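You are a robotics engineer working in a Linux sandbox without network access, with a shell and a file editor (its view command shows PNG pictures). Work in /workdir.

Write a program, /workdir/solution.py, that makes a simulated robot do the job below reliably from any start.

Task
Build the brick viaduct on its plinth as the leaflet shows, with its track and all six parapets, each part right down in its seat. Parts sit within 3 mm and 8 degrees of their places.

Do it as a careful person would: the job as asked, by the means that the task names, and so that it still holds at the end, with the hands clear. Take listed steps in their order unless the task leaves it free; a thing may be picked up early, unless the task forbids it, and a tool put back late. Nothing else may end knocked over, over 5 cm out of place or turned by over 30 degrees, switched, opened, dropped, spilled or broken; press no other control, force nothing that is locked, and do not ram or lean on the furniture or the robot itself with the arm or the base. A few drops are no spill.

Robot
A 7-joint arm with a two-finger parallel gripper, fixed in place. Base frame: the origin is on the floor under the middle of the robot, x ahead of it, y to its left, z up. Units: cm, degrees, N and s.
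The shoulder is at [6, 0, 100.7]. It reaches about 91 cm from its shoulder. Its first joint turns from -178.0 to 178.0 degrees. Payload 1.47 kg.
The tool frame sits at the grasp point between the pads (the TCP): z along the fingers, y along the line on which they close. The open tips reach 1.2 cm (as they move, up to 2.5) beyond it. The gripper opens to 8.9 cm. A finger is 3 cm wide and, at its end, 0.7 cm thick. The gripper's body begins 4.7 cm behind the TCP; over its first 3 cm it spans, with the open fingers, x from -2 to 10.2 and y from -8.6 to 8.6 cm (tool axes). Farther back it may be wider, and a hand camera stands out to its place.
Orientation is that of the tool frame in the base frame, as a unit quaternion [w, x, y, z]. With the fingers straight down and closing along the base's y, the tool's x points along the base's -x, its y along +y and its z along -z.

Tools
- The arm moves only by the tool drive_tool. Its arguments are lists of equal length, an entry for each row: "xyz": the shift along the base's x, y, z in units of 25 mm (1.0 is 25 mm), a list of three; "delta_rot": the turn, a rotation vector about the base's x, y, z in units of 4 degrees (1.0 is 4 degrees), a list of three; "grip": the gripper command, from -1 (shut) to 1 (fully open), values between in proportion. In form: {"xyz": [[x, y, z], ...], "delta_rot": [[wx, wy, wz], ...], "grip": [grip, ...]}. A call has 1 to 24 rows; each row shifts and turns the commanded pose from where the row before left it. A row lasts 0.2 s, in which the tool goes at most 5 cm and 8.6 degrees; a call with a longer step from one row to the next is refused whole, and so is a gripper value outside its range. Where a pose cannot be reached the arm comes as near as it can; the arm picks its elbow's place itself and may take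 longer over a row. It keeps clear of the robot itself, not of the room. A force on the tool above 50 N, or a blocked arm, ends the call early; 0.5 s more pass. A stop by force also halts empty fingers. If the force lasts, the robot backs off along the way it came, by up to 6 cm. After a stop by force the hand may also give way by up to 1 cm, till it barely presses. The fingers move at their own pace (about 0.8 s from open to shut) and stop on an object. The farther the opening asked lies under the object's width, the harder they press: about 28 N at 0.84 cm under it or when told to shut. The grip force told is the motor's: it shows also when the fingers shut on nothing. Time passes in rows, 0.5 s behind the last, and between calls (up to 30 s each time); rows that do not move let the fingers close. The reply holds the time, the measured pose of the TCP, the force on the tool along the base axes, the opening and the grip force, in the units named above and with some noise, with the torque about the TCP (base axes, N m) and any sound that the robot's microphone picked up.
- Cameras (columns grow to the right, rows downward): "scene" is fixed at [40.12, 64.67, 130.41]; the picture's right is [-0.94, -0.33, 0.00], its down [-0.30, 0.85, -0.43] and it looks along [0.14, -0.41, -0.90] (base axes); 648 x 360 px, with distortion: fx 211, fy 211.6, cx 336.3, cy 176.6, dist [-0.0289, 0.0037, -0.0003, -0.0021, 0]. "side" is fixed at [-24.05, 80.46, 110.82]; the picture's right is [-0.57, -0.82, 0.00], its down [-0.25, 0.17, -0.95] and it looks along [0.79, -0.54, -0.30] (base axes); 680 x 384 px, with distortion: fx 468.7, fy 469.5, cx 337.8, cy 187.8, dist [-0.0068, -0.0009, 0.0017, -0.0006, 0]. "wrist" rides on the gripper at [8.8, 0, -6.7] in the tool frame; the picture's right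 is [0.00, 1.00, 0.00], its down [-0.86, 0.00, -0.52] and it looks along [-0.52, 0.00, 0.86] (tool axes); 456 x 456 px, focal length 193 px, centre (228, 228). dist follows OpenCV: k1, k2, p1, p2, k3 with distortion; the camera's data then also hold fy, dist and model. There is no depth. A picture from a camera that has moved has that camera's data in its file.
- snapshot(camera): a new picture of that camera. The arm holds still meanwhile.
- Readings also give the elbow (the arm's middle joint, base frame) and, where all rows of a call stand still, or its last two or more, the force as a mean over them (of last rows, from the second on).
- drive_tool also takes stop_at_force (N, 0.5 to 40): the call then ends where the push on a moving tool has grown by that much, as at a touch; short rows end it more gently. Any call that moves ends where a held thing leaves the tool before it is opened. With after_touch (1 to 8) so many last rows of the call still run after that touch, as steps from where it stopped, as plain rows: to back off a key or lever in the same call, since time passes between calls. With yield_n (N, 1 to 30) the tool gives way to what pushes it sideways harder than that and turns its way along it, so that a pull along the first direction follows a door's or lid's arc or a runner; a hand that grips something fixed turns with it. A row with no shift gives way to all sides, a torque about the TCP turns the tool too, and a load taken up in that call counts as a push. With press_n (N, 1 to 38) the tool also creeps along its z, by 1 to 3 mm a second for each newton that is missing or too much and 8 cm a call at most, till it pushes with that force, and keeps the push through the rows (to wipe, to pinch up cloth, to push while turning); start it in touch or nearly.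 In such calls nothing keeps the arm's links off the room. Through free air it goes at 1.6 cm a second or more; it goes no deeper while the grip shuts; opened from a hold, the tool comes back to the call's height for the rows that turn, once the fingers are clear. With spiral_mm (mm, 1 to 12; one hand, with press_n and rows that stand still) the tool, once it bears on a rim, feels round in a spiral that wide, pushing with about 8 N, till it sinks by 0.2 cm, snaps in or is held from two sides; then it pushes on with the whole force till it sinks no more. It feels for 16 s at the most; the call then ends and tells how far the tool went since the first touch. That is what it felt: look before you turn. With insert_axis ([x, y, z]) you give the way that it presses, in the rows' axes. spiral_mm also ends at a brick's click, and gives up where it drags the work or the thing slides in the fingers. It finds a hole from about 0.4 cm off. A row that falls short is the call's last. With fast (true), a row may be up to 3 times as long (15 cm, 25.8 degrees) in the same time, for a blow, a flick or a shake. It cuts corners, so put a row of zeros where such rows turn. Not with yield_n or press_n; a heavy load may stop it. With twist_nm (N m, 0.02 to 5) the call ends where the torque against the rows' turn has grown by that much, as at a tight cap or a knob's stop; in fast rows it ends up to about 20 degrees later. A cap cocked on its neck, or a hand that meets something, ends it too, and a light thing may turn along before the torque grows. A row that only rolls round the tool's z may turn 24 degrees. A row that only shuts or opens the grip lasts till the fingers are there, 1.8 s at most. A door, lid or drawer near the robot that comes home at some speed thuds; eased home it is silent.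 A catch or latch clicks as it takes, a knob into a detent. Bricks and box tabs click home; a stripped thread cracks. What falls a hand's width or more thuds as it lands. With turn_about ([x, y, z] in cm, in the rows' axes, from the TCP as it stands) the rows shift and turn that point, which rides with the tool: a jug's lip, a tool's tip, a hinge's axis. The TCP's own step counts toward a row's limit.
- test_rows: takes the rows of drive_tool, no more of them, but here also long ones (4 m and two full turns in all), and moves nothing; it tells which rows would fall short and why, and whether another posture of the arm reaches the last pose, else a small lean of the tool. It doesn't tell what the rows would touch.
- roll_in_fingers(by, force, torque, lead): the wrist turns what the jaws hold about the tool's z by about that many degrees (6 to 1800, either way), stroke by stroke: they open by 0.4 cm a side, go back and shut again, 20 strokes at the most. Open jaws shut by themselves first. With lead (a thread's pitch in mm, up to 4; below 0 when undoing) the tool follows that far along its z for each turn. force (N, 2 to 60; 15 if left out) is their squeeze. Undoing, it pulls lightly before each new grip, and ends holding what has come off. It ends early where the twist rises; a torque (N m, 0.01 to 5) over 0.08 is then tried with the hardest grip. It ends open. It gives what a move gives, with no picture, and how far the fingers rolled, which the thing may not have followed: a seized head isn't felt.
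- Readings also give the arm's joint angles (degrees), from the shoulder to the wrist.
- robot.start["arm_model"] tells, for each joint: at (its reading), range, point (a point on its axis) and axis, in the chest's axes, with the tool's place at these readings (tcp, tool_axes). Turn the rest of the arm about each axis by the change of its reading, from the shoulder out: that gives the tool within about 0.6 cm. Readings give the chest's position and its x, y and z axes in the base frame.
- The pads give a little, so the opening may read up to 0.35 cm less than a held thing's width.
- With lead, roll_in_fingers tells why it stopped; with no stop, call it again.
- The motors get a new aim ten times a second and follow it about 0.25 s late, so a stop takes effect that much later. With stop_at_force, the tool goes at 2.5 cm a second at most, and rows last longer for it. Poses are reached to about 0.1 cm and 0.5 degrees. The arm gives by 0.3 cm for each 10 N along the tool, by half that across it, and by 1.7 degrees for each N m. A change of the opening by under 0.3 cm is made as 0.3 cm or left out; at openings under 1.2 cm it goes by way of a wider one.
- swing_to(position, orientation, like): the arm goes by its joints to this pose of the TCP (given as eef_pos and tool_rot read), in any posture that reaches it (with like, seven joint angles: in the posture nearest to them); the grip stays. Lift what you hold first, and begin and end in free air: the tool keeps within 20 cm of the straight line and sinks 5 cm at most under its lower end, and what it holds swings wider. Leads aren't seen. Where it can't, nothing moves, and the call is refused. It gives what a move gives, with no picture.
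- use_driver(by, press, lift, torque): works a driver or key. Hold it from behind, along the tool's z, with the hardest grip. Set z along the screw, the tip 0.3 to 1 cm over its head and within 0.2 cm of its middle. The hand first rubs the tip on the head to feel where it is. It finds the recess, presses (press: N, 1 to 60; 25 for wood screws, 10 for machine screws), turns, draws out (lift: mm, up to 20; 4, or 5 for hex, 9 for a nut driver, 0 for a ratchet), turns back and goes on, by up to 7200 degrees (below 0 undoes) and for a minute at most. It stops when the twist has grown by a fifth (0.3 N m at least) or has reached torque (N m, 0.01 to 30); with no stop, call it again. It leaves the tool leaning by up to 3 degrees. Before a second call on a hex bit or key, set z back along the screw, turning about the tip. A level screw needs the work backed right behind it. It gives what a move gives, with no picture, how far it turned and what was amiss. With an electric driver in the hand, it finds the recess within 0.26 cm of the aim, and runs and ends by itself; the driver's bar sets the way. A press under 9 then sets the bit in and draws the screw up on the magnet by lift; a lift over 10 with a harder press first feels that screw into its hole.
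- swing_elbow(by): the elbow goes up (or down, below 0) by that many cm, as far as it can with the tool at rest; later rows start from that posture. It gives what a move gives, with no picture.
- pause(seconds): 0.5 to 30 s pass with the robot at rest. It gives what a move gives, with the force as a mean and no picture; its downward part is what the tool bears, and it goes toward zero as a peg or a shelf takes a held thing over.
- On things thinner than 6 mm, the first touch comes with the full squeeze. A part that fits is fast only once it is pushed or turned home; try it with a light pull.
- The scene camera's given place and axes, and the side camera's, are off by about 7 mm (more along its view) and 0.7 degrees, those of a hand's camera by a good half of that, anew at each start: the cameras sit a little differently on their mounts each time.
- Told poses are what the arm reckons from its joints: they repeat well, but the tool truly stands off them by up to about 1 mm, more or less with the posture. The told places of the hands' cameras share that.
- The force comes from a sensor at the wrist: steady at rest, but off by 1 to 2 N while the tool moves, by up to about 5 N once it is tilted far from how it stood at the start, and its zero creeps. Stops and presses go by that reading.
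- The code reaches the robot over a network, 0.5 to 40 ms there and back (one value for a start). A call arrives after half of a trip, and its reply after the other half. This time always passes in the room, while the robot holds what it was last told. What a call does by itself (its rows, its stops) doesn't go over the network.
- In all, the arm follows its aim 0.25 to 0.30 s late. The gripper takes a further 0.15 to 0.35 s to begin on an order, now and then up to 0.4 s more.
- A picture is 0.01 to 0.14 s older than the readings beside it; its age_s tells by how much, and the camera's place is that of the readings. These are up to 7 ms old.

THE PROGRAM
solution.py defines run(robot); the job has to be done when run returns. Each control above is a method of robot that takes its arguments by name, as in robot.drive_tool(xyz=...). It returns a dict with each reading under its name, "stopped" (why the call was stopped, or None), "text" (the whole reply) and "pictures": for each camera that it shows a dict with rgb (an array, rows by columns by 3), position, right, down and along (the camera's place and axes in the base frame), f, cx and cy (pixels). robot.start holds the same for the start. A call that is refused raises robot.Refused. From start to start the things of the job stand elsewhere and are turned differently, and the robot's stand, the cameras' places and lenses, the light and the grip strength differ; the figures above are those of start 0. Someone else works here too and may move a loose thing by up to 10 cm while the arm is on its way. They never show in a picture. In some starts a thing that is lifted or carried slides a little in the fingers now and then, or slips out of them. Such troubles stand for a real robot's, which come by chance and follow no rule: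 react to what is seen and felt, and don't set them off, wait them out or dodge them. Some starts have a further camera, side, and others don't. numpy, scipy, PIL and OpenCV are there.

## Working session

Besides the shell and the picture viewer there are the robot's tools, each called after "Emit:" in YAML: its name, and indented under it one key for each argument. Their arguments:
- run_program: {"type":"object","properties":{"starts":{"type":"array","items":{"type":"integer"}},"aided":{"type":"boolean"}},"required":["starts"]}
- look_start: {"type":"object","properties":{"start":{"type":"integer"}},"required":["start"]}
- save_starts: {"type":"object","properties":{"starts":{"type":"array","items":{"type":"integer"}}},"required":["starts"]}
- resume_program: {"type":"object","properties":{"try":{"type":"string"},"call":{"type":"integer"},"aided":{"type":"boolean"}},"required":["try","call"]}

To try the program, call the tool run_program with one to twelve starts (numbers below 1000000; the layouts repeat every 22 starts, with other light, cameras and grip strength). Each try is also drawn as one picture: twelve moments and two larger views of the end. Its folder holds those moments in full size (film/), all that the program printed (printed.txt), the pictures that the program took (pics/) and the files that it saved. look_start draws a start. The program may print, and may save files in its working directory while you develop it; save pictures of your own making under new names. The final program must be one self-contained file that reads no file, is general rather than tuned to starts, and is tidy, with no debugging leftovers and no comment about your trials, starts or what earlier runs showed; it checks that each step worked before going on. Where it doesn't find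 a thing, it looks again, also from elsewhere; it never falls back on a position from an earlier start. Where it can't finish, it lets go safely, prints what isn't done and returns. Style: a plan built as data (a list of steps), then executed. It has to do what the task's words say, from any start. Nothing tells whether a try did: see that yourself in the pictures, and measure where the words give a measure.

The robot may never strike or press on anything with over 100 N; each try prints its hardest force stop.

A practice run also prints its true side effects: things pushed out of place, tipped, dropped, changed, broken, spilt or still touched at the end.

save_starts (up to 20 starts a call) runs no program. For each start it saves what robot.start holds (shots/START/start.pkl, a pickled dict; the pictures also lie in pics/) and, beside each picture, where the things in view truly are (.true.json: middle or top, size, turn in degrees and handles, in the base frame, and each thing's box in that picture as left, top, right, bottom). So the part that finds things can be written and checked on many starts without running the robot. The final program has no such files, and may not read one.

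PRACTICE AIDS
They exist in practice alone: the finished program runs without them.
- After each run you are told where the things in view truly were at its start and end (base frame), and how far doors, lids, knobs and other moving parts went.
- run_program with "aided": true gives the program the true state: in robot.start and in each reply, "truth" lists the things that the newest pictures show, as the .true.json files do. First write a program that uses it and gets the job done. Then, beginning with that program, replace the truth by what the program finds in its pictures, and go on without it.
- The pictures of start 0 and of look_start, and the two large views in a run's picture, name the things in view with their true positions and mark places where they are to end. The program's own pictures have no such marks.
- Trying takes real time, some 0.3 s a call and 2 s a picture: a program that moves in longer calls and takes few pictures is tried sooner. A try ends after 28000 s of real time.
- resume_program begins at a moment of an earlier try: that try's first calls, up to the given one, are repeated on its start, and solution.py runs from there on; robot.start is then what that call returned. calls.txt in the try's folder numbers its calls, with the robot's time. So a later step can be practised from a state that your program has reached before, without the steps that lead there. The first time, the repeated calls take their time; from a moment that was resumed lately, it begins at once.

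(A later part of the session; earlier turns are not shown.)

```bash
cd /workdir && cat src/i_build.py
```

```text
# ------------------------------------------------------------------------------------ the plan

Step = namedtuple("Step", "name kind place rests_on beside")
SPANS = {"left": -9.0, "middle": 0.0, "right": 9.0}
LEGS = ["left abutment", "left pier", "right pier", "right abutment"]

PLAN = [
    Step("left abutment", "abutment", shift(-14.5, 0, 1.4), [], []),
    Step("right abutment", "abutment", shift(14.5, 0, 1.4) @ spin(Z, 180), [], []),
    Step("left pier", "pier", shift(-4.5, 0, 1.4), [], []),
    Step("right pier", "pier", shift(4.5, 0, 1.4), [], []),
    *(Step(f"{span} arch", "arch", shift(x, 0, 7.55), LEGS[i:i + 2], []) for i, (span, x) in enumerate(SPANS.items())),
    Step("middle deck", "deck", shift(0, 0, 11.95), ["middle arch"], []),
    Step("left deck", "deck", shift(-9.01, 0, 11.95), ["left arch"], ["middle deck"]),
    Step("right deck", "deck", shift(9.01, 0, 11.95), ["right arch"], ["middle deck"]),
    Step("left track", "track", shift(-6.8, 0, 12.9), ["left deck", "middle deck"], []),
    Step("right track", "track", shift(6.8, 0, 12.9), ["right deck", "middle deck"], ["left track"]),
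    *(Step(f"{side} {span} parapet", "parapet", shift(x, y, 12.75), [f"{span} deck"], [])
      for side, y in (("far", 2.3), ("near", -2.3)) for span, x in SPANS.items()),
]
PLACES = {step.name: step.place for step in PLAN}

# Offsets to try, in turn, when a part lands on its seat's rim or on a neighbour's end. The second one is
# wide of the seat, and so tells how high the rim is for a part that may have slid in the fingers.
ALONG_FIRST = [(0, 0), (0, 0.4), (0, 0), (-0.15, 0), (0.15, 0), (0, 0.12), (0, -0.12),
               (-0.3, 0), (0.3, 0), (0, 0.24), (0, -0.24)]
ACROSS_FIRST = [(0, 0), (0, 0.3), (0, 0), (0, -0.12), (0, 0.12), (-0.1, 0), (0.1, 0), (-0.1, -0.12), (0.1, 0.12),
                (-0.1, 0.12), (0.1, -0.12), (-0.2, 0), (0.2, 0), (0, -0.24), (0, 0.24)]
END_PROBES = np.array([(0, 0), (0, 0), (0.12, 0), (-0.12, 0), (0.24, 0), (-0.24, 0), (0.36, 0), (-0.36, 0)])

# Per kind: the height over its seat from which it is lined up, how proud the fingers may have to let it go,
# how high it stands on the seat's rim, the height above which it has landed on a neighbour's end instead,
# the rim probes, whether the seat is an open channel, and where along it the part is pressed home.
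Fit = namedtuple("Fit", "hover proud rim end_stop probes channel presses")
FITS = {
    "abutment": Fit(1.8, 0, 0.7, np.inf, ALONG_FIRST, False, (-0.5,)),
    "pier": Fit(1.8, 0, 0.7, np.inf, ALONG_FIRST, False, (0,)),
    "arch": Fit(6.2, 0, 4.7, np.inf, ALONG_FIRST, False, (0,)),
    "deck": Fit(2.0, 0, 0.4, 0.7, ACROSS_FIRST, False, (0,)),
    "track": Fit(2.0, 0.25, 0.38, 0.47, ACROSS_FIRST, True, (-4.5, 4.5)),
    "parapet": Fit(2.4, 0, 0.38, 1.1, ACROSS_FIRST, False, (-2.6, 2.6)),
}
TOO_LOW, TOO_HIGH = -0.15, 0.1
TRIES_PER_STEP = 20
ROUNDS = 3


# --------------------------------------------------------------------------------- doing the job

class Builder:
    def __init__(self, robot):
        self.hand = Hand(robot)
        self.world = World(self.hand, PLAN)
        self.planner = Planner(self.world)
        self.pressed_in_vain = set()

    def seat_of(self, step, view=None):
        """Where the step's part belongs, going by its neighbours, as seen in this view if one is given."""
        world, seats = self.world, []
        guides = [(world.seated[name], PLACES[name]) for name in step.rests_on + step.beside if name in world.seated]
        for guide, place in guides or [(Body(PLINTH, world.site), np.eye(4))]:
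            if view:
                others = [body for body in world.fixed() + [self.hand.load] if body.distance(guide) > 1e-6]
                guide = fit_edges(guide, [view], others, (0.1, 0.1, 0.005, 0.02, 0.02, 0.4), radii=(2.5, 2, 1.5))[0]
            seats += [pose @ invert(place) @ step.place for pose in (guide.pose, guide.pose @ spin(Z, 180))
                      if pose[:3, 0] @ (world.site @ place)[:3, 0] > 0]
        seat = world.site @ step.place
        move = np.mean([(other - seat)[:3, 3] for other in seats], 0) * (0.8, 0.8, 0)
        return shift(move) @ seat @ spin(Z, np.mean([turn_between(seat, other)[2] for other in seats]))

    def check_hold(self, view, skew=False):
        """Finds how the held part sits in the fingers: it may have slid down or swivelled between the pads."""
        hand, world = self.hand, self.world
        load, axes = hand.held.at(view.tool @ hand.held.pose), view.tool[:3, :3]
        known = world.fixed() + world.loose
        evidence = Evidence(world, [view], known, grounded=False)
        pads, down = apply(view.tool, 2 * Z), axes[2, 1] * axes[:, 1] - Z
        poses = np.array([[shift(drop * down) @ about(pads, spin(axes[:, 1], swivel)) @ load.pose
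                           for drop in np.arange(0, 2.5, 0.15)] for swivel in range(-12, 13, 3)])
        scores = evidence.score(load, poses.reshape(-1, 4, 4)).reshape(poses.shape[:2])
        starts = [(load, (0.12, 0.06, 0.05, 0.3, 0.5, 0.4), 0.1)]
        starts += [(load.at(poses[row, scores[row].argmax()]), (0.1, 0.06, 0.12, 0.3, 1.5, 0.4), -0.045 * abs(row - 4))
                   for row in {4, *np.argsort(-scores.max(1))[:3]}]
        starts += [(start, (0.5, 0.2, 0.5, 6, 8, 6), 0.07)
                   for start in ([load, evidence.search(load, reach=0.5, rounds=9)] if skew else [])]
        fits = []
        for start, slack, bonus in starts:
            seen, support = fit_edges(start, [view], known, slack, axes, (2.5, 2, 1.5, 1.5))
            fits.append((support + bonus + 0.3 * evidence.quality(seen)[0], support, seen))
        _, support, seen = max(fits, key=lambda fit: fit[0])
        if DEBUG: DEBUG('hold', hand.held, load.at(invert(view.tool) @ seen.pose), [round(f[0],2) for f in fits]+[support])
        if support > 0.4:
            hand.held = seen.at(invert(view.tool) @ seen.pose)

    def sight(self, body):
        """A last look at a part from where the hand is about to go down on it."""
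        view = self.hand.look(self.world.mount)
        others = self.world.fixed() + [other for other in self.world.loose if other is not body]
        seen, support = fit_edges(body, [view], others, (0.15, 0.15, 0.02, 0.3, 0.3, 1), radii=(3, 2, 1.5))
        if DEBUG: DEBUG('sight', body, seen, support)
        if support < 0.4 and len(view.edges_of(body, others)[0]) > 25:
            raise Setback(f"the {body.kind} is not where it was", body)
        return seen if support > 0.5 else body

    def take(self, transfer):
        hand, world, grasp = self.hand, self.world, transfer.grasp
        self.planner.failed.append(transfer.body.pose @ grasp.pose)
        hand.spread(transfer.opening, world.obstacles())
        hand.travel(transfer.body.pose @ grasp.pose @ shift(0, 0, -STAND_OFF), world.obstacles())
        body = self.sight(transfer.body)
        tool = body.pose @ grasp.pose
        hand.centre_on(tool @ shift(0, 0, -STAND_OFF))
        end, thin = hand.aim @ shift(0, 0, STAND_OFF), body.middle[2] - body.bottom < 0.58
        if hand.drive(shift(0, 0, 0.4 * thin) @ end, step=0.4, touch=5):
            if np.linalg.norm((hand.pose - tool)[:3, 3]) > 0.3:
                raise Setback(f"the fingers met something on the way to the {body.kind}", transfer.body)
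            hand.drive(hand.aim @ shift(0, 0, -0.12))
        elif thin:
            body = self.gauge(body, end, world.obstacles(without=[transfer.body]))
        least = grasp.width if grasp.square else body.shape.size[np.abs(grasp.pose[:3, 1]).argmax()]
        hand.grip(least - 1.3)
        width = hand.reading["width"]
        if not max(least - 0.45, 0.25) < width < grasp.width + 0.3 or hand.reading["grip_force"] < 8:
            raise Setback(f"the fingers missed the {body.kind}", transfer.body)
        held = invert(hand.pose) @ body.pose
        if grasp.square or width < least + 0.03:
            closing = held[:3, np.abs(held[1, :3]).argmax()]
            held = about(apply(held, body.shape.middle), aligning(closing * np.sign(closing[1]), Y)) @ held
            held[1, 3] -= np.mean(pad_contact(body.shape, invert(held) @ shift(0, 0, tip_reach(width)))[:2])
        world.loose.remove(transfer.body)
        hand.held = body.at(held)
        way_out = self.planner.way_out(transfer.body, grasp, world.obstacles())
        if hand.nudge(0, 0, LIFT, step=0.4, touch=20) or (way_out.any() and hand.nudge(way_out, step=0.4, touch=6)):
            world.loose.append(self.let_go(0.4))
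            raise Setback(f"the {body.kind} does not come free", world.loose[-1])
        self.planner.forget(transfer.body)

    def gauge(self, body, tool, obstacles):
        """Brings the open fingers to a thin part at a height that is taken from the ground beside it."""
        hand, rise = self.hand, 0.0
        if clearance(hand.solids(shift(0, 0, -1.2) @ tool), obstacles) < 0:
            rise = hand.feel(obstacles)
            if DEBUG: DEBUG('gauge', round(rise, 2))
        rise = rise if abs(rise) < 0.4 else 0.0
        hand.drive(shift(0, 0, rise) @ tool, step=0.4)
        return body.at(shift(0, 0, rise) @ body.pose)

    def let_go(self, side, sweep=False):
        """Opens a little and draws back; returns the part where it was left.

        With sweep, the open fingers first push it to and fro, so that it drops off its seat's rim.
        """
        hand = self.hand
        body = hand.load
        hand.grip(max(hand.reading["width"] + 0.1 + 2 * side, 1.3))
        if sweep:
            low = shift(0, 0, -0.2) @ hand.aim
            hand.drive(*(low @ shift(0, y, 0) for y in (0, side + 0.22, -side - 0.2, side + 0.05, 0)), step=0.15)
        hand.drive(hand.aim @ shift(0, 0, -STAND_OFF), step=1.0)
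        return body

    def put_down_here(self):
        """Lowers the held part onto whatever is under it, and lets go."""
        self.hand.feel(self.world.obstacles(), beyond=3.0)
        self.world.loose.append(self.let_go(0.6))

    def stand(self, wish=None, skew=False):
        """Stands the held part on the board, at the wished place if it can, and looks how it has come to rest."""
        hand, world = self.hand, self.world
        hand.drive(*(pose for pose, _ in hand.arm.rise(hand.aim, hand.angles, hand.aim[2, 3] + 2)))
        self.check_hold(hand.look(world.mount), skew)
        grasp = Grasp(invert(hand.held.pose), hand.reading["width"], True, 0)
        spots = self.planner.free_spots(hand.load)
        if wish is not None:
            spots.insert(0, shift(*(wish.middle - world.site[:3, 3]) * (1, 1, 0)) @ world.site)
        place = self.planner.place_for(hand.load, grasp, spots)
        if place is None:
            self.put_down_here()
            raise Setback("there is no good place to put a part down", world.loose[-1])
        goal = place[1]
        hand.travel(shift(0, 0, 3) @ goal @ invert(hand.held.pose), world.obstacles())
        self.check_hold(hand.look(world.mount))
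        hand.drive(shift(0, 0, 2.5) @ goal @ invert(hand.held.pose), step=0.4, touch=3)
        rise = hand.feel(world.obstacles(), beyond=1.0)
        if DEBUG: DEBUG('stand', hand.load, round(rise, 2))
        body = self.let_go(0.6)
        world.loose.append(levelled(body, world.site[2, 3]))
        world.inspect(world.loose[-1])

    def insert(self, step, goal):
        """Lines the held part up over its seat and lowers it, feeling round if it lands on the rim."""
        hand, world, fit = self.hand, self.world, FITS[step.kind]
        flip = spin(Z, 180 * (goal[:3, 0] @ self.seat_of(step)[:3, 0] < 0))
        hand.travel(shift(0, 0, fit.hover) @ goal @ invert(hand.held.pose), world.obstacles())
        rims, on_end = [], 0
        while len(rims) < len(fit.probes) and on_end < len(END_PROBES):
            view = hand.look(world.mount)
            self.check_hold(view)
            seat = self.seat_of(step, view)
            tool = seat @ shift(*END_PROBES[on_end] + fit.probes[len(rims)], 0) @ flip @ invert(hand.held.pose)
            hover = shift(0, 0, fit.hover) @ tool
            if np.linalg.norm(turn_between(hand.aim, tool)) > 15 or clearance(hand.solids(hover), world.obstacles()) < -0.3:
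                break
            hand.centre_on(hover)
            gap = hand.sink_to(tool[2, 3])
            if DEBUG: DEBUG('insert', step, [on_end, len(rims)], gap, '', seat)
            sunk = gap < 0.6 * fit.rim or hand.pose[2, 3] < max(rims, default=-np.inf) - 0.75 * fit.rim
            if sunk or (fit.channel and gap < fit.end_stop):
                return self.let_go(0.4, sweep=not sunk)
            if gap < fit.end_stop:
                rims.append(hand.pose[2, 3])
            elif rims:
                rims.append(-np.inf)
            else:
                on_end += 1
            hand.nudge(0, 0, hover[2, 3] - hand.aim[2, 3], step=1.0)
        raise Setback(f"the {step.name} does not go into its seat", part(step.kind, goal))

    def touch_top(self, body, along, obstacles):
        """Presses on a part with the shut fingers, which stay there; tells how much higher it is than thought."""
        hand = self.hand
        top = apply(body.pose, body.shape.hull[1] * Z + along * X)
        lengthwise = body.pose[:3, 0] * (1, 1, 0) * np.sign(body.pose[:3, 0] @ hand.aim[:3, 0])
        above = shift(top + (1.3 + tip_reach(0)) * Z) @ frame(np.column_stack(
            [unit(lengthwise), np.cross(-Z, unit(lengthwise)), -Z]))
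        if np.linalg.norm(turn_between(hand.aim, above)) < 45 and np.linalg.norm((above - hand.aim)[:3, 3]) < 10:
            hand.drive(shift(0, 0, max(above[2, 3] - hand.aim[2, 3], 0)) @ hand.aim, above, step=2.0)
        else:
            hand.travel(above, obstacles)
        hand.grip(0)
        return hand.feel(obstacles)

    def press(self, body, along, obstacles):
        """Presses a part down and, if it stands a little proud, rubs it to and fro till it sinks in."""
        hand = self.hand
        rise = self.touch_top(body, along, obstacles)
        if TOO_HIGH < rise < 0.9 and not FITS[body.kind].channel:
            if DEBUG: DEBUG('rub', round(rise, 2))
            rubs = [(0, 0), (0, 0.3), (0, -0.3), (0, 0), (0.3, 0), (-0.3, 0), (0, 0)]
            hand.drive(*(hand.aim @ shift(*rub, 0.12) for rub in rubs), step=0.15)
            hand.nudge(0, 0, 0.6)
            rise = hand.feel(obstacles)
        return rise

    def press_home(self, body):
        """Presses on a part in its seat; tells whether it stands at the right height wherever it is pressed on."""
        obstacles = np.concatenate([self.world.obstacles(), body.solids()])
        rises = [self.press(body, along, obstacles) for along in FITS[body.kind].presses]
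        self.hand.nudge(0, 0, 3)
        if DEBUG: DEBUG('judge', None, body, 0, rises)
        return TOO_LOW < min(rises) and max(rises) < TOO_HIGH

    def verify(self, step, body):
        """Makes sure that a part is in its seat and right down; if not, it counts as loose."""
        world, down = self.world, self.press_home(body)
        world.unseat(step.name)
        off = invert(world.site @ step.place) @ body.pose
        if not down or (FITS[step.kind].channel and (abs(off[0, 3]) > 0.2 or abs(off[1, 0]) > 0.03)):
            world.loose.append(body)
            self.pressed_in_vain.add(step.name)
            raise Setback(f"the {step.name} is not right in its seat", body)
        world.seated[step.name] = body
        world.trust(step.name)

    def as_seated(self, step, body):
        """A part that has been let go in its seat, where the hand camera now shows it."""
        hand, world = self.hand, self.world
        body = levelled(body, (world.site @ step.place)[2, 3])
        return fit_edges(body, [hand.look(world.mount)], world.fixed(), (0.1, 0.1, 0.005, 0.02, 0.02, 0.5),
                         radii=(2.5, 2, 1.5))[0]

    def verify_doubted(self):
        """Presses once more what may have been hit or has not shown, once nothing can be lying on it."""
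        world = self.world
        if not world.missing() and not any(map(world.is_at_viaduct, world.loose)):
            for step in world.top_steps():
                if step.name in world.doubted:
                    self.verify(step, world.seated[step.name])

    def set_fingers_down(self, tool):
        """Brings the shut fingers down at a pose till they touch; tells how much higher than thought that was."""
        hand, obstacles = self.hand, self.world.obstacles()
        hand.spread(0, obstacles)
        self.planner.unreached.append(tool)
        hand.travel(shift(0, 0, 3) @ tool, obstacles)
        self.planner.unreached.pop()
        return hand.feel(obstacles, beyond=1.0)

    def drag(self, body, tool, move):
        """Presses the shut fingers on a part and slides it along."""
        hand, world = self.hand, self.world
        if np.isfinite(self.set_fingers_down(tool)):
            hand.nudge(0, 0, -0.1)
            world.loose.remove(body)
            body = body.at(shift(hand.wipe(move, 4)) @ body.pose)
            world.loose.append(body)
        world.inspect(body)

    def push(self, body, tool, move):
        """Sets the shut fingers down behind a part and pushes it along, just clear of the ground."""
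        hand = self.hand
        self.planner.failed.append(body.pose)
        if abs(self.set_fingers_down(tool)) < 0.25:
            hand.nudge(0, 0, 0.25)
            hand.nudge(move, step=0.2, touch=4)
            hand.nudge(-0.4 * unit(move))
        hand.nudge(0, 0, 3)
        self.world.inspect(body)

    def carry_out(self, move, step):
        if isinstance(move, Drag):
            self.drag(*move)
        elif isinstance(move, Push):
            self.push(*move)
        elif move.seats:
            self.take(move)
            self.verify(step, self.as_seated(step, self.insert(step, move.goal)))
        else:
            self.take(move)
            self.stand(move.body.at(move.goal), skew=not move.grasp.square)

    def advance(self, step, attempt):
        """Moves one part: into the step's seat, or else to where that is easier."""
        world, planner, proud = self.world, self.planner, FITS[step.kind].proud
        seat = part(step.kind, self.seat_of(step))
        above = seat.at(shift(0, 0, 0.5) @ seat.pose).hull()
        in_the_way = [body for body in world.loose if clearance(body.solids(), above) < 0]
        if not in_the_way and step.kind in world.missing() and self.press_home(seat):
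            world.seated[step.name] = seat
            return
        if not in_the_way and not any(body.kind == step.kind for body in world.loose):
            raise Setback(f"no {step.kind} is in sight")
        body = in_the_way[0] if in_the_way else planner.easiest(step.kind, seat.pose, proud)
        if (body.kind == step.kind and step.name not in self.pressed_in_vain and tilt_of(body.pose[:3, 2]) < 10
                and body.offset(seat) < 0.9):
            world.loose.remove(body)
            self.verify(step, self.as_seated(step, body))
            return
        self.pressed_in_vain.discard(step.name)
        if body.pose[2, 2] < 0.9999 and body not in world.fresh and not (body := world.inspect(body, 50 * attempt)):
            return
        clear_seat = body.kind != step.kind or (attempt % 4 == 3 and world.is_aloft(body))
        move = planner.aside(body, [seat.middle]) if clear_seat else None
        if move is None and body.kind == step.kind:
            move = planner.choose(body, seat.pose, proud)
        if DEBUG: DEBUG('plan', step, body, move)
        if move is None:
            planner.failed.append(shift(body.middle))
            raise Setback(f"the {body.kind} can be neither grasped nor pushed", body)
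        self.carry_out(move, step)

    def recover(self, setback, attempt):
        """Frees the hand, and looks for whatever has gone astray."""
        hand, world = self.hand, self.world
        if hand.held is not None:
            self.stand()
        else:
            hand.grip(max(hand.reading["width"] + 1.2 * (hand.reading["grip_force"] > 5), hand.order))
            with contextlib.suppress(Setback):
                hand.drive(hand.aim @ shift(0, 0, -STAND_OFF), step=1.0)
        if setback.body is None or world.is_at_viaduct(setback.body):
            world.doubted |= set(world.seated)
        if setback.body is not None:
            world.inspect(setback.body, 50 * attempt)
        elif not world.missing():
            world.look_over(turn=25 * attempt)
        for look in (world.survey, world.look_over):
            if world.missing() or world.belied:
                look(turn=25 * attempt)

    def carefully(self, action, attempt):
        """Does an action, and clears up after it if it goes wrong; tells whether it went well."""
        try:
            action()
            return True
        except Setback as first:
            setback = first
        for retry in range(3):
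            print(setback)
            try:
                self.recover(setback, attempt + retry)
                break
            except Setback as further:
                setback = further
        if self.hand.held is not None:
            self.put_down_here()
        return False

    def check_over(self, attempt):
        """Looks the viaduct over, and presses what is then in doubt."""
        self.world.look_over(turn=30 * attempt)
        self.verify_doubted()

    def explore(self):
        """Finds the board and the parts, from other viewpoints if that goes wrong."""
        for attempt in range(ROUNDS - 1):
            try:
                return self.world.explore(turn=20 * attempt)
            except Setback as setback:
                print(setback)
                self.withdraw()
        return self.world.explore(turn=-20)

    def build(self):
        """Works through the plan, and again through whatever a check then finds amiss."""
        world, tries = self.world, Counter()
        self.explore()
        for attempt in range(ROUNDS):
            while step := next((step for step in world.open_steps() if tries[step.name] < TRIES_PER_STEP), None):
                self.carefully(lambda: self.advance(step, tries[step.name]), tries[step.name])
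                self.carefully(self.verify_doubted, tries[step.name])
                tries[step.name] += 1 if any(body.kind == step.kind for body in world.loose) else 5
            if self.carefully(lambda: self.check_over(attempt), attempt) and not world.open_steps():
                return
            tries = Counter({name: min(count, TRIES_PER_STEP - 4) for name, count in tries.items()})

    def withdraw(self):
        """Lets go of whatever is held, and lifts the open hand clear."""
        hand = self.hand
        if hand.held is not None:
            self.put_down_here()
        hand.drive(*(pose for pose, _ in hand.arm.rise(hand.aim, hand.angles, hand.robot.start["eef_pos"][2])))
        hand.grip(OPEN)


def run(robot):
    builder = Builder(robot)
    for action in (builder.build, builder.withdraw):
        try:
            action()
        except (Setback, robot.Refused) as trouble:
            print(f"given up: {trouble}")
    left = [step.name for step in PLAN if step.name not in builder.world.seated]
    print("not done: " + ", ".join(left) if left else "the viaduct is built")
```

```bash
cd /workdir && cat src/g_world.py src/c_hand.py src/b_kit.py
```

```text
# ---------------------------------------------------------------------------- what stands where

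SURROUNDINGS = np.array([box for box, _ in block(BOARD_X, BOARD_Y, (-5, 0)) + block(90, (TABLE_FRONT, 70), (-9, -BOARD_THICKNESS))])
UNSEEN = np.array([box for box, _ in block((-62, -17), (-24, 18), (0, 13)) + block((17, 62), (-24, 18), (0, 9))
                   + block(18, 5.2, (0, 2.2)) + block(18, (-18, -13), (0, 1.5))])
VIADUCT_ROOM = np.array([box for box, _ in block(20, 7, (3, 40))])


class World:
    """The site, the loose parts and the seated ones, as the hand camera has seen them."""

    def __init__(self, hand, plan):
        self.hand, self.plan = hand, plan
        self.site, self.mount, self.palette, self.leaflet = None, CAMERA_MOUNT, None, None
        self.loose, self.fresh, self.seated = [], [], {}
        self.doubted, self.belied = set(), set()

    def fixed(self):
        return fixtures(self.site) + list(self.seated.values())

    def missing(self):
        kinds = [step.kind for step in self.plan]
        for body in self.loose + list(self.seated.values()) + [self.hand.held] * (self.hand.held is not None):
            kinds.remove(body.kind)
        return kinds

    def open_steps(self):
        """The steps that are not done and have all that they rest on."""
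        return [step for step in self.plan
                if step.name not in self.seated and all(name in self.seated for name in step.rests_on)]

    def top_steps(self, gone=()):
        """The steps that are done and that nothing rests on, but for parts that may be gone."""
        done = [step for step in self.plan if step.name in self.seated]
        bearing = [name for step in done if step.name not in gone for name in step.rests_on]
        return [step for step in done if step.name not in bearing]

    def is_at_viaduct(self, body):
        return clearance(body.hull(), solids(VIADUCT_ROOM, self.site)) < 0

    def is_aloft(self, body):
        return body.bottom > self.site[2, 3] + 6

    def obstacles(self, without=()):
        if self.leaflet is None:
            return np.concatenate([solids(SURROUNDINGS, self.site), solids(UNSEEN, self.site),
                                   solids(LEAFLET.boxes, leaflet_at(self.site, 0, 14, 0))])
        return np.concatenate([solids(SURROUNDINGS, self.site), self.leaflet.solids()]
                              + [body.solids() for body in self.fixed()]
                              + [body.hull() for body in self.loose if body not in without])

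    def views_of(self, target, distance, bearings, slant=27):
        """Pictures of a place from these bearings in the site, each that many degrees from overhead."""
        views, obstacles = [], self.obstacles()
        self.hand.spread(OPEN, obstacles)
        for bearing in bearings:
            direction = self.site[:3, :3] @ apply(spin(Z, bearing) @ spin(Y, slant), Z)
            pose = self.hand.viewpoint(target, target + distance * direction, obstacles)
            if pose is not None:
                self.hand.travel(pose, obstacles)
                views.append(self.hand.look(self.mount))
        return views

    def views_at(self, x, y, distance, bearings):
        return self.views_of(apply(self.site, np.array([x, y, 1.0])), distance, bearings)

    def locate(self, turn):
        """Finds the plinth: roughly from the room's cameras, then from the hand, all round if need be."""
        pictures = self.hand.robot.start["pictures"]
        guesses = [spot_plinth([fixed_view(pictures[name])], (40, 0), 75, range(65, 92, 3), 1.25)[0]
                   for name in ("scene", "side") if name in pictures]
        guesses += [spin(Z, bearing) @ shift(58, 0, guesses[0][2, 3]) @ spin(Z, -90) for bearing in (0, 45, -45)]
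        for self.site in guesses:
            views = self.views_at(0, 0, 34, np.add((-90, 180, 0), turn))
            if len(views) < 2:
                continue
            site, match = spot_plinth(views, self.site[:2, 3], 32, self.site[2, 3] + np.arange(-8, 6, 1.0), 0.6)
            if match > 0.5:
                self.site, self.mount, support = calibrate(site, views)
                if support > 0.4:
                    return views
        raise Setback("the plinth is not to be seen")

    def feel_board(self):
        """Touches the board with the shut fingers, which tells its height better than pictures do."""
        self.hand.grip(0)
        above = self.site @ shift(3, -9.5, 2.5 + tip_reach(0)) @ spin(Z, -90) @ spin(X, 180)
        self.hand.travel(above if self.hand.arm.solve(above) is not None else above @ spin(Z, 90), self.obstacles())
        rise = self.hand.feel(solids(SURROUNDINGS, self.site), beyond=0.8)
        self.hand.nudge(0, 0, 3)
        return self.site[2, 3] + (rise if abs(rise) < 0.6 else 0)

    def tour(self, turn):
        """Pictures of all the ground on and round the board."""
        all_round = (-90, -20, 50, 130, 200)
        stops = [((36, -5), all_round), ((0, -8), (-90, 90)), ((0, 12), (0, 180)), ((-36, -5), all_round)]
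        return [view for (x, y), bearings in stops for view in self.views_at(x, y, 29, np.add(bearings, turn))]

    def explore(self, turn):
        """Finds the board, sets the hand camera by it and finds the parts."""
        views = self.locate(turn)
        height = self.feel_board()
        views += self.tour(turn)
        self.site, self.mount, _ = calibrate(self.site, views, height)
        self.palette = palette_of(self.site, views)
        self.leaflet = Body(LEAFLET, spot_leaflet(self.site, views, self.palette))
        self.review(views, AREA)

    def survey(self, turn):
        """Looks over the whole table anew."""
        self.review(self.tour(turn), AREA)

    def look_over(self, turn):
        """Looks at the viaduct from all sides."""
        views = []
        for x, bearings in ((-9, (-100, 180, 100)), (0, (90, -90)), (9, (-80, 0, 80))):
            views += self.views_of(apply(self.site, np.array([x, 0, 12.0])), 19, np.add(bearings, turn), slant=35)
        self.review(views, AREA)

    def check_seated(self, views):
        """Notes, from the top down, the seated parts that the pictures plainly do not bear out."""
        for kind in reversed(SHAPES):
            bodies = {step.name: self.seated[step.name] for step in self.top_steps(self.belied) if step.kind == kind}
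            if bodies:
                evidence = Evidence(self, views, [body for body in self.fixed() + self.loose if body not in bodies.values()])
                evidence.known += bodies.values()
                self.belied |= {name for name, body in bodies.items() if evidence.belies(body)}
        self.doubted |= self.belied

    def trace_belied(self, views, area):
        """Looks for the belied parts; one that turns up out of its seat counts as loose."""
        belied = {step.name: self.seated[step.name] for step in reversed(self.plan) if step.name in self.belied}
        evidence = Evidence(self, views, [body for body in self.fixed() if body not in belied.values()])
        for body in self.loose:
            evidence.explain(body)
        found = evidence.find([body.kind for body in belied.values()], area, list(belied.values()))
        for name, seated in list(belied.items()):
            if same := [body for body in found if body.kind == seated.kind and body.offset(seated) < 0.5]:
                found.remove(same[0])
                self.belied.remove(name)
        for name, seated in belied.items():
            if name in self.belied and (strays := [body for body in found if body.kind == seated.kind]):
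                found.remove(strays[0])
                self.unseat(name)
                self.loose.append(strays[0])

    def trust(self, name):
        """A part that stands at the right height bears out all that it rests on."""
        self.doubted.discard(name)
        self.belied.discard(name)
        for below in next(step.rests_on for step in self.plan if step.name == name):
            self.trust(below)

    def unseat(self, name):
        """Takes a part off the list of the seated ones; whatever rests on it counts as loose."""
        self.doubted.discard(name)
        self.belied.discard(name)
        for step in self.plan:
            if name in step.rests_on and step.name in self.seated:
                self.loose.append(self.unseat(step.name))
        return self.seated.pop(name, None)

    def review(self, views, area, suspect=None):
        """Checks the parts against the pictures and looks in the area for those that are gone."""
        evidence = Evidence(self, views, self.fixed())
        before, self.loose = sorted(self.loose, key=lambda body: -body.shape.size.prod()), []
        for body in before:
            if body is not suspect and not evidence.belies(body):
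                evidence.explain(body)
                self.loose.append(body)
        self.loose += filter(None, [evidence.confirm(body) for body in before if body not in self.loose])
        seats = [part(step.kind, self.site @ step.place) for step in self.open_steps()]
        self.loose += evidence.find(self.missing(), area, seats)
        self.check_seated(views)
        if self.belied:
            self.trace_belied(views, area)

    def inspect(self, body, turn=0):
        """Looks closely where a part should be; returns it as now seen, or None if it is not there."""
        x, y, _ = apply(invert(self.site), body.middle)
        fall = body.bottom - self.site[2, 3] - Ground(self.site, self.fixed()).height_at(x, y)
        target = body.middle - Z * fall * (body not in self.loose)
        views = self.views_of(target, 18 + body.shape.size.max() / 3, np.add((-170, -80, 10, 100), turn), slant=32)
        if views:
            self.review(views, np.clip([(x - 16, y - 16), (x + 16, y + 16)], *AREA), body)
        self.fresh = [other for other in self.loose if other.kind == body.kind and np.linalg.norm(other.middle - target) < 3]
        return min(self.fresh, key=lambda other: np.linalg.norm(other.middle - target), default=None)


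# ------------------------------------------------------------------------------------ the hand

OPEN = 8.89
CAMERA_MOUNT = frame(np.array([(0, 1, 0), (-0.8557, 0, -0.5174), (-0.5174, 0, 0.8557)]).T, (8.66, 0, -6.76))


def tip_reach(opening):
    """How far the finger tips stand beyond the TCP; the linkage swings them out as they shut."""
    return np.sqrt(5.5 ** 2 - (opening / 2 - 0.9) ** 2) - 3.0


def finger_boxes(opening, shut=None):
    """The fingers and their links, or the room they sweep between two openings."""
    shut = opening if shut is None else shut
    inner, outer, tip, root = shut / 2, opening / 2, tip_reach(shut), tip_reach(opening)
    knuckle = 5.6 + 0.49 * opening - 0.0125 * opening ** 2
    blocks = (pair(1.5, (inner, outer + 0.78), (root - 1.0, tip))
              + pair(1.5, (inner, outer + 1.15), (root - 3.0, tip - 1.0))
              + pair(1.6, (inner, outer + 2.6), (root - 4.4, root - 3.0))
              + pair(1.6, (0, outer + 3.7), (root - 5.4, root - 4.4))
              + pair(1.2, (0, knuckle), (-8.6, root - 5.4)))
    return np.array([box for box, _ in blocks])


PALM_BOXES = np.array([box for box, _ in
                       block(2.6, 5.3, (-7.7, -4.7)) + block(3.9, 5.4, (-15, -7.7))
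                       + block((0, 10.3), 1.6, (-5.8, -4.7)) + block((0, 11.3), 1.6, (-12.5, -5.8))
                       + block((-5.6, 0), 2.2, (-12.7, -8.1))
                       + block(4.8, 6.5, (-30, -15))])


@functools.cache
def hand_boxes(opening, shut=None):
    return np.concatenate([finger_boxes(opening, shut), PALM_BOXES])


# ------------------------------------------------------------------------------------- the kit

BOARD, GRAVEL, BRICK, STONE, TABLE, WOOD, GRASS = range(7)
BOARD_THICKNESS = 1.2
BOARD_X, BOARD_Y = (-43.0, 43.0), (-20.5, 11.5)
TABLE_FRONT = -25.0


def block(x, y, z, material=BRICK):
    """One box; a single number stands for a span from minus to plus that much."""
    spans = [sorted(span) if np.ndim(span) else (-span, span) for span in (x, y, z)]
    return [(np.transpose(spans), material)]


def pair(x, y, z, material=BRICK):
    """A box and its mirror image across y = 0."""
    return block(x, y, z, material) + block(x, np.negative(y), z, material)


def holed(length, width, z, holes, material):
    """A slab with holes, each given as (x of its middle, half length, half width)."""
    blocks, start = [], -length
    for middle, half, wide in holes:
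        blocks += block((start, middle - half), width, z, material)
        blocks += pair((middle - half, middle + half), (wide, width), z, material)
        start = middle + half
    return blocks + block((start, length), width, z, material)


class Shape:
    """A union of boxes, with sample points along its edges and on its skin."""

    def __init__(self, blocks, step=0.4):
        self.boxes = np.array([box for box, _ in blocks], float)
        self.materials = np.array([material for _, material in blocks])
        self.hull = np.array([self.boxes[:, 0].min(0), self.boxes[:, 1].max(0)])
        self.middle, self.size = self.hull.mean(0), self.hull[1] - self.hull[0]
        self.corners, self.face = box_corners(self.boxes).reshape(-1, 3), self.size.prod() / self.size.min()
        self.step, self.edges = step, self._edge_samples(step)
        self.skin, self.fine_skin = self._skin_samples(600), self._skin_samples(6000)

    def material_at(self, points):
        hits = within(self.boxes, points)
        return np.where(hits.any(1), self.materials[hits.argmax(1)], -1)

    def _edge_samples(self, step):
        """Rows of point, direction and the way out of the body."""
        rows = []
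        for (low, high), axis in itertools.product(self.boxes, range(3)):
            along, first, second = np.roll(np.eye(3), -axis, 0)
            count = max(1, round((high - low)[axis] / step))
            share = (np.arange(count)[:, None] + 0.5) / count * along
            points = low + (high - low) * np.vstack([share + c for c in CORNERS if not c[axis]])
            quarters = np.array([first + second, first - second, -first - second, second - first])
            around = np.array([self.material_at(points + 0.004 * q) for q in quarters]).T
            filled = (around >= 0).sum(1)
            seam = (filled == 2) & (np.where(around >= 0, around, GRASS).min(1) < around.max(1))
            out = unit((around < 0) @ quarters)
            rows.append(np.stack([points, 0 * points + along, out], 1)[(filled % 2 == 1) | seam])
        rows = np.concatenate(rows)
        return rows[np.unique(rows[:, :2].round(2).reshape(-1, 6), axis=0, return_index=True)[1]]

    def _skin_samples(self, tries):
        """Points, normals, materials, and the area that each point stands for."""
        sizes = self.boxes[:, 1] - self.boxes[:, 0]
        areas = (sizes.prod(1, keepdims=True) / sizes).ravel()
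        box, axis = np.divmod(np.searchsorted(np.cumsum(areas), (np.arange(tries) + 0.5) / tries * areas.sum()), 3)
        share = (np.arange(tries)[:, None] * (0.8191725, 0.6710436, 0.5497005) + 0.5) % 1
        side = np.arange(tries) % 2
        share[np.arange(tries), axis] = side
        points, normals = self.boxes[box, 0] + share * sizes[box], np.eye(3)[axis] * (2 * side[:, None] - 1)
        outer = self.material_at(points + 0.004 * normals) < 0
        return points[outer], normals[outer], self.materials[box][outer], 2 * areas.sum() / tries


def arch_shape(length=4.14, width=2.0, radius=3.62):
    steps = radius * np.sin(np.radians(np.linspace(0, 65, 7)))
    blocks = holed(length, width, (4.35, 4.8), [(0, 2.0, 1.18)], BRICK) + block(length, width, (steps[-1], 4.35))
    for low, high in zip(steps, steps[1:]):
        for side in (-1, 1):
            blocks += block((side * np.sqrt(radius ** 2 - low ** 2), side * length), width, (low, high))
    shape = Shape(blocks)
    x, y, z = shape.edges[:, 0].T
    stepped = (z > 0.01) & (z < 4.0) & (np.abs(x) < length - 0.01)
    vault = [[(radius * np.cos(a), side * width, radius * np.sin(a)), (-np.sin(a), 0, np.cos(a)),
              unit(np.array([-np.cos(a), side, -np.sin(a)]))]
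             for a in np.linspace(0.1, np.pi - 0.1, 26) for side in (-1, 1)]
    shape.edges = np.concatenate([shape.edges[~stepped], vault])
    return shape


SHAPES = {
    "abutment": Shape(
        block(2.0, 2.45, (0, 6.15)) + block((-2.0, 1.15), 2.45, (6.15, 10.9))
        + pair((1.15, 2.0), (2.1, 2.45), (6.15, 10.9)) + block((-2.0, 0.85), 2.45, (10.9, 11.5), STONE)
        + block((-2.0, 0.85), 1.25, (11.5, 12.0), GRAVEL) + pair((-2.0, 0.85), (0.44, 0.56), (12.0, 12.27), GRAVEL)
        + pair((-2.0, 0.85), (2.0, 2.6), (11.5, 12.88))
        + pair((-2.0, 0.85), (2.0, 2.6), (12.88, 12.9), STONE), 0.5),
    "pier": Shape(
        block(1.0, 2.45, (0, 6.15)) + pair(1.0, (2.08, 2.45), (6.15, 10.9)) + block(0.25, 2.08, (6.15, 10.9)), 0.5),
    "arch": arch_shape(),
    "deck": Shape(
        block(1.95, 1.1, (0, 0.4), STONE) + block(4.46, 2.8, (0.4, 0.8), STONE)
        + block(4.46, 1.3, (0.8, 0.95), STONE)
        + pair(4.46, (1.3, 2.03), (0.8, 1.2), STONE) + pair(4.46, (2.57, 2.8), (0.8, 1.2), STONE)
        + pair((4.0, 4.46), (2.03, 2.57), (0.8, 1.2), STONE) + pair((-4.0, -4.46), (2.03, 2.57), (0.8, 1.2), STONE)),
    "track": Shape(block(6.73, 1.25, (0, 0.57), GRAVEL) + pair(6.73, (0.44, 0.56), (0.57, 0.76), GRAVEL)),
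    "parapet": Shape(
        block(4.0, 0.25, (0, 0.4)) + block(4.39, 0.29, (0.4, 1.68)) + block(4.39, 0.29, (1.68, 1.7), STONE), 0.3),
}

SOCKETS = [(-14.5, 2.02, 2.46), (-4.5, 1.02, 2.46), (4.5, 1.02, 2.46), (14.5, 2.02, 2.46)]
LAWN = Shape(holed(17.8, 5.0, (1.4, 2.2), SOCKETS, GRASS), 0.6)
PLINTH = Shape(holed(17.8, 5.0, (1.4, 2.2), SOCKETS, GRASS) + block(18.0, 5.2, (0, 1.4)), 0.6)
RACK = Shape(holed(10.8, 0.8, (0, 0.7), [(-5.9, 4.05, 0.3), (5.9, 4.05, 0.3)], WOOD))
STAND = Shape(block(0.4, 1.8, (0, 0.7), WOOD))
BOARD_TILES = Shape([tile for xs in itertools.pairwise(np.linspace(*BOARD_X, 9))
                     for ys in itertools.pairwise(np.linspace(*BOARD_Y, 4))
                     for tile in block(xs, ys, (-0.01, 0), BOARD)], 5)
LEAFLET = Shape(block(22, (0, 12), (0, 34)), 5)


class Body:
    """A shape at a pose."""

    def __init__(self, shape, pose, kind=None):
        self.shape, self.pose, self.kind = shape, pose, kind

    def at(self, pose):
        return Body(self.shape, pose, self.kind)

    @property
    def middle(self):
        return apply(self.pose, self.shape.middle)

    @property
    def bottom(self):
        return apply(self.pose, self.shape.corners)[:, 2].min()

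    def hull(self):
        return solids(self.shape.hull[None], self.pose)

    def solids(self):
        return solids(self.shape.boxes, self.pose)

    def ways_round(self):
        """The poses in which a part looks and fits the same."""
        return [self] if self.kind == "abutment" else [self, self.at(self.pose @ spin(Z, 180))]

    def distance(self, other):
        """How far the same corner of two poses lies apart at most."""
        corners = box_corners(self.shape.hull)
        return np.linalg.norm(apply(self.pose, corners) - apply(other.pose, corners), axis=1).max()

    def offset(self, other):
        """The distance to the other pose, whichever way round that fits better."""
        return min(map(self.distance, other.ways_round()))


def part(kind, pose):
    return Body(SHAPES[kind], pose, kind)


def fixtures(site):
    """What is fast to the board: the parapet racks, the track stands and the plinth."""
    return ([Body(RACK, site @ shift(31.5, y, 0)) for y in (-9, -13, -17)]
            + [Body(STAND, site @ shift(x, -15.5, 0)) for x in (-12.5, -4.5, 4.5, 12.5)] + [Body(PLINTH, site)])
```

```bash
cd /workdir && cat rr.py q16.py dg.sh dq.sh | head -120; python rr.py 032_start17 849-849; python - <<'E'
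import rr,pickle,glob
d=glob.glob('runs/032_start17*')[0]
print(d)
import os
print(os.listdir(d))
E
```

```text
"""read a recorded run: python rr.py run a b   prints calls; import for load()"""
import sys,pickle,glob,numpy as np,cv2
def load(run):
    d='/workdir/runs/'+run; start,log=pickle.load(open(d+'/rec.pkl','rb')); return start,[None]+log
def pic(o):
    p=dict(o['pictures']['wrist']); p['rgb']=cv2.imdecode(p['rgb'],1); return p
def show(log,a,b):
    for i in range(a,b+1):
        n,k,o=log[i]
        if isinstance(o,str): print(i,n,'REFUSED',o[:80]); continue
        if n=='snapshot': print(i,n); continue
        s=''
        if n=='drive_tool': s='d%s n%d g%.2f %s'%(np.round(np.sum(k['xyz'],0)*2.5,2).tolist(),len(k['xyz']),(k['grip'][0]+1)/2*8.89,k.get('stop_at_force',''))
        print(i,n[:5],s,'t%.0f'%o['t'],o['eef_pos'],'w',o['width'],o['grip_force'],'F',o['wrist_force'],(o['stopped'] or '')[:30],o.get('sound',''))
def sheet(log,ids,out='v/m.png',crop=None,sc=1,cols=3):
    ims=[]
    for i in ids:
        while log[i][0]!='snapshot': i+=1
        im=pic(log[i][2])['rgb'][...,::-1]
        if crop: im=im[crop[1]:crop[3],crop[0]:crop[2]]
        im=cv2.resize(np.ascontiguousarray(im),None,fx=sc,fy=sc,interpolation=cv2.INTER_CUBIC); cv2.putText(im,str(i),(5,18),0,0.6,(0,255,255),2); ims.append(im)
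    while len(ims)%cols: ims.append(0*ims[0])
    cv2.imwrite(out,np.vstack([np.hstack(ims[i:i+cols]) for i in range(0,len(ims),cols)]))
if __name__=='__main__':
    start,log=load(sys.argv[1])
    for r in sys.argv[2:]: show(log,*map(int,r.split('-'))); print()
"""replay a recorded plan: q16.py run call"""
from q12 import *
def plan(run,call):
    st,plans,rev=pickle.load(open(f'runs/{run}/states.pkl','rb')); s=plans[call]
    r=R(); r.start=st; w=World(Hand(r),PLAN); w.site,w.mount,w.palette=s['site'],s['mount'],s['palette']; w.leaflet=Body(LEAFLET,s.get('leaflet',leaflet_at(w.site,0,14,0)))
    w.loose=[part(k,p) for k,p in s['loose']]; w.seated={n:part(k,p) for n,(k,p) in s['seated'].items()}
    b=next(b for b in w.loose if np.allclose(b.pose,s['body'][1])); step=next(p for p in PLAN if p.name==s['step']); return w,b,step
if __name__=='__main__':
  for c in sys.argv[2:]:
    w,b,step=plan(sys.argv[1],int(c)); P=Planner(w); print(step.name,[loc(w,o) for o in w.loose if np.linalg.norm(o.middle-b.middle)<15])
    print(' ->',show(w,P.choose(b,w.site@step.place,FITS[step.kind].proud)))
#!/bin/sh
# compact diag: dg.sh run [from] [to]
for d in /workdir/runs/$1; do echo "== $d"; awk -v f=${2:-0} -v t=${3:-99999} '$1>=f && $1<=t' $d/diag.txt | grep -v "confirm\| seen \|REFUSED swing\| gauge -\?0.0" | grep -v "hold \[-\?0.0[0-9]*, -\?0.0[0-9]*, -\?0.0[0-9]*\] \[-\?0\.[0-9], -\?0\.[0-9], -\?0\.[0-9]\]" | grep -v "sight \[.*\] 0\.[5-9]" | sed 's/, /,/g; s/  */ /g; s/PLAN [a-z ]* \([a-z]*(\)/P \1/; s/\(\.[0-9]\)[0-9]\([, ]\)\(.*t[0-9]*)\)/\1\2\3/' | cut -c1-125; done
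#!/bin/sh
./dg.sh "$1" $2 $3 | grep -v "insert.*gap -\?0.[01]\| judge.*\[-\?0.0[0-9]*\(,-\?0.0[0-9]*\)\?\]\|seat cost [012]\|insert \[0,0\]\| stand .* -\?0.0"
849 drive d[0.0, 0.0, -12.0] n4 g0.00  t1375 [46.05, 25.71, 91.35] w 0.0 22.2 F [-0.7, -0.9, 2.8] stopped in row 4: the force on 

runs/032_start17
['film', 'via_used.py', 'calls.txt', 'solution.py', 'diag.txt', 'rec.pkl', 'printed.txt', '__pycache__', 'pics', 'film.png', 'states.pkl']
```

```bash
cd /workdir && ./dg.sh 032_start17 700 1030 | cut -c1-220
```

```text
== /workdir/runs/032_start17
 703 1129 judge tra(-6.7,0.13,13.28 y0 t0) 0 [-0.01,-0.02] e[-0.03,-0.02,-0.07] t0
 710 1140 judge tra(6.7,0.10,13.28 y0 t0) 0 [-0.02,-0.0] e[-0.06,-0.06,-0.07] t0
 719 1153 judge par(-8.9,2.40,13.60 y-0 t0) 0 [-0.02,-0.03] e[-0.03,-0.08,-0.05] t0
 726 1164 judge par(0.0,2.32,13.60 y0 t0) 0 [-0.05,-0.03] e[-0.03,-0.1,-0.05] t0
 733 1175 judge par(9.0,2.31,13.60 y-0 t0) 0 [-0.02,0.01] e[0.02,-0.03,-0.05] t0
 742 1187 judge par(-9.0,-2.14,13.60 y0 t0) 0 [-0.01,-0.03] 
 752 1203 P par(44.1,-10.02,0.55 y15 t15) seat cost 2.3 w0.6 o2.4 t6>10 sq1
 766 1226 insert [0,0] gap 0.44 seat [0.0,0.05]
 771 1232 insert [0,1] gap 0.48 seat [-0.01,0.16]
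 776 1238 insert [0,2] gap 0.04 seat [0.0,-0.02]
 787 1252 judge par(0.0,-2.35,13.60 y0 t0) 0 [-0.01,-0.03] 
 797 1267 P par(-0.2,-4.17,2.49 y-1 t90) drag [-5.3,-5.3] t38
 828 1328 judge tra(6.7,0.10,13.28 y0 t0) 0 [-0.0,-0.02] e[0.01,0.02,-0.07] t0
 845 1358 P par(-0.2,-3.91,2.49 y2 t90) drag [-1.6,-5.8] t18
 849 1375 STOP stopped in row 4: the force on the tool passed its limit at 68 N (the readings are from after the stop); the c
 849 1375 !! the hand fell short
 876 1422 P par(0.0,-1.54,13.66 y0 t73) par(-36.00,-4.50,4.39 y30 t90) cost 9.4 w1.7 o2.9 t26>70 sq1
 883 1437 gauge 0.12
 885 1439 !! the fingers missed the parapet
 887 1441 STOP stopped in row 3: the held thing left the tool; the commanded pose is now the measured one
 896 1453 P par(0.1,-1.66,13.67 y-0 t73) par(-36.00,-4.50,4.39 y30 t90) cost 10.7 w1.7 o2.9 t26>70 sq1
 917 1487 stand par(-35.9,-4.45,4.46 y74 t90) 0.06
 940 1526 judge tra(-6.7,0.13,13.28 y0 t0) 0 [-0.02,-0.0] e[-0.03,-0.02,-0.07] t0
 947 1537 judge tra(6.7,0.10,13.28 y0 t0) 0 [-0.01,-0.01] e[-0.06,-0.06,-0.07] t0
 956 1550 judge par(-8.9,2.40,13.60 y-0 t0) 0 [-0.02,-0.02] e[0.04,-0.01,-0.05] t0
 963 1561 judge par(0.0,2.32,13.60 y0 t0) 0 [-0.03,-0.02] e[-0.1,-0.17,-0.05] t0
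 970 1572 judge par(9.0,2.31,13.60 y-0 t0) 0 [0.0,-0.02] e[-0.05,-0.11,-0.05] t0
 979 1584 judge par(-9.0,-2.14,13.60 y0 t0) 0 [0.0,-0.02] 
 994 1604 P par(-0.2,-3.91,2.49 y2 t90) drag [1.6,-5.8] t38
1012 1638 P par(-0.2,-3.93,2.49 y2 t90) drag [-1.6,-5.8] t38
1029 1671 P par(-0.2,-3.93,2.49 y2 t90) drag [-1.6,-5.8] t38
```

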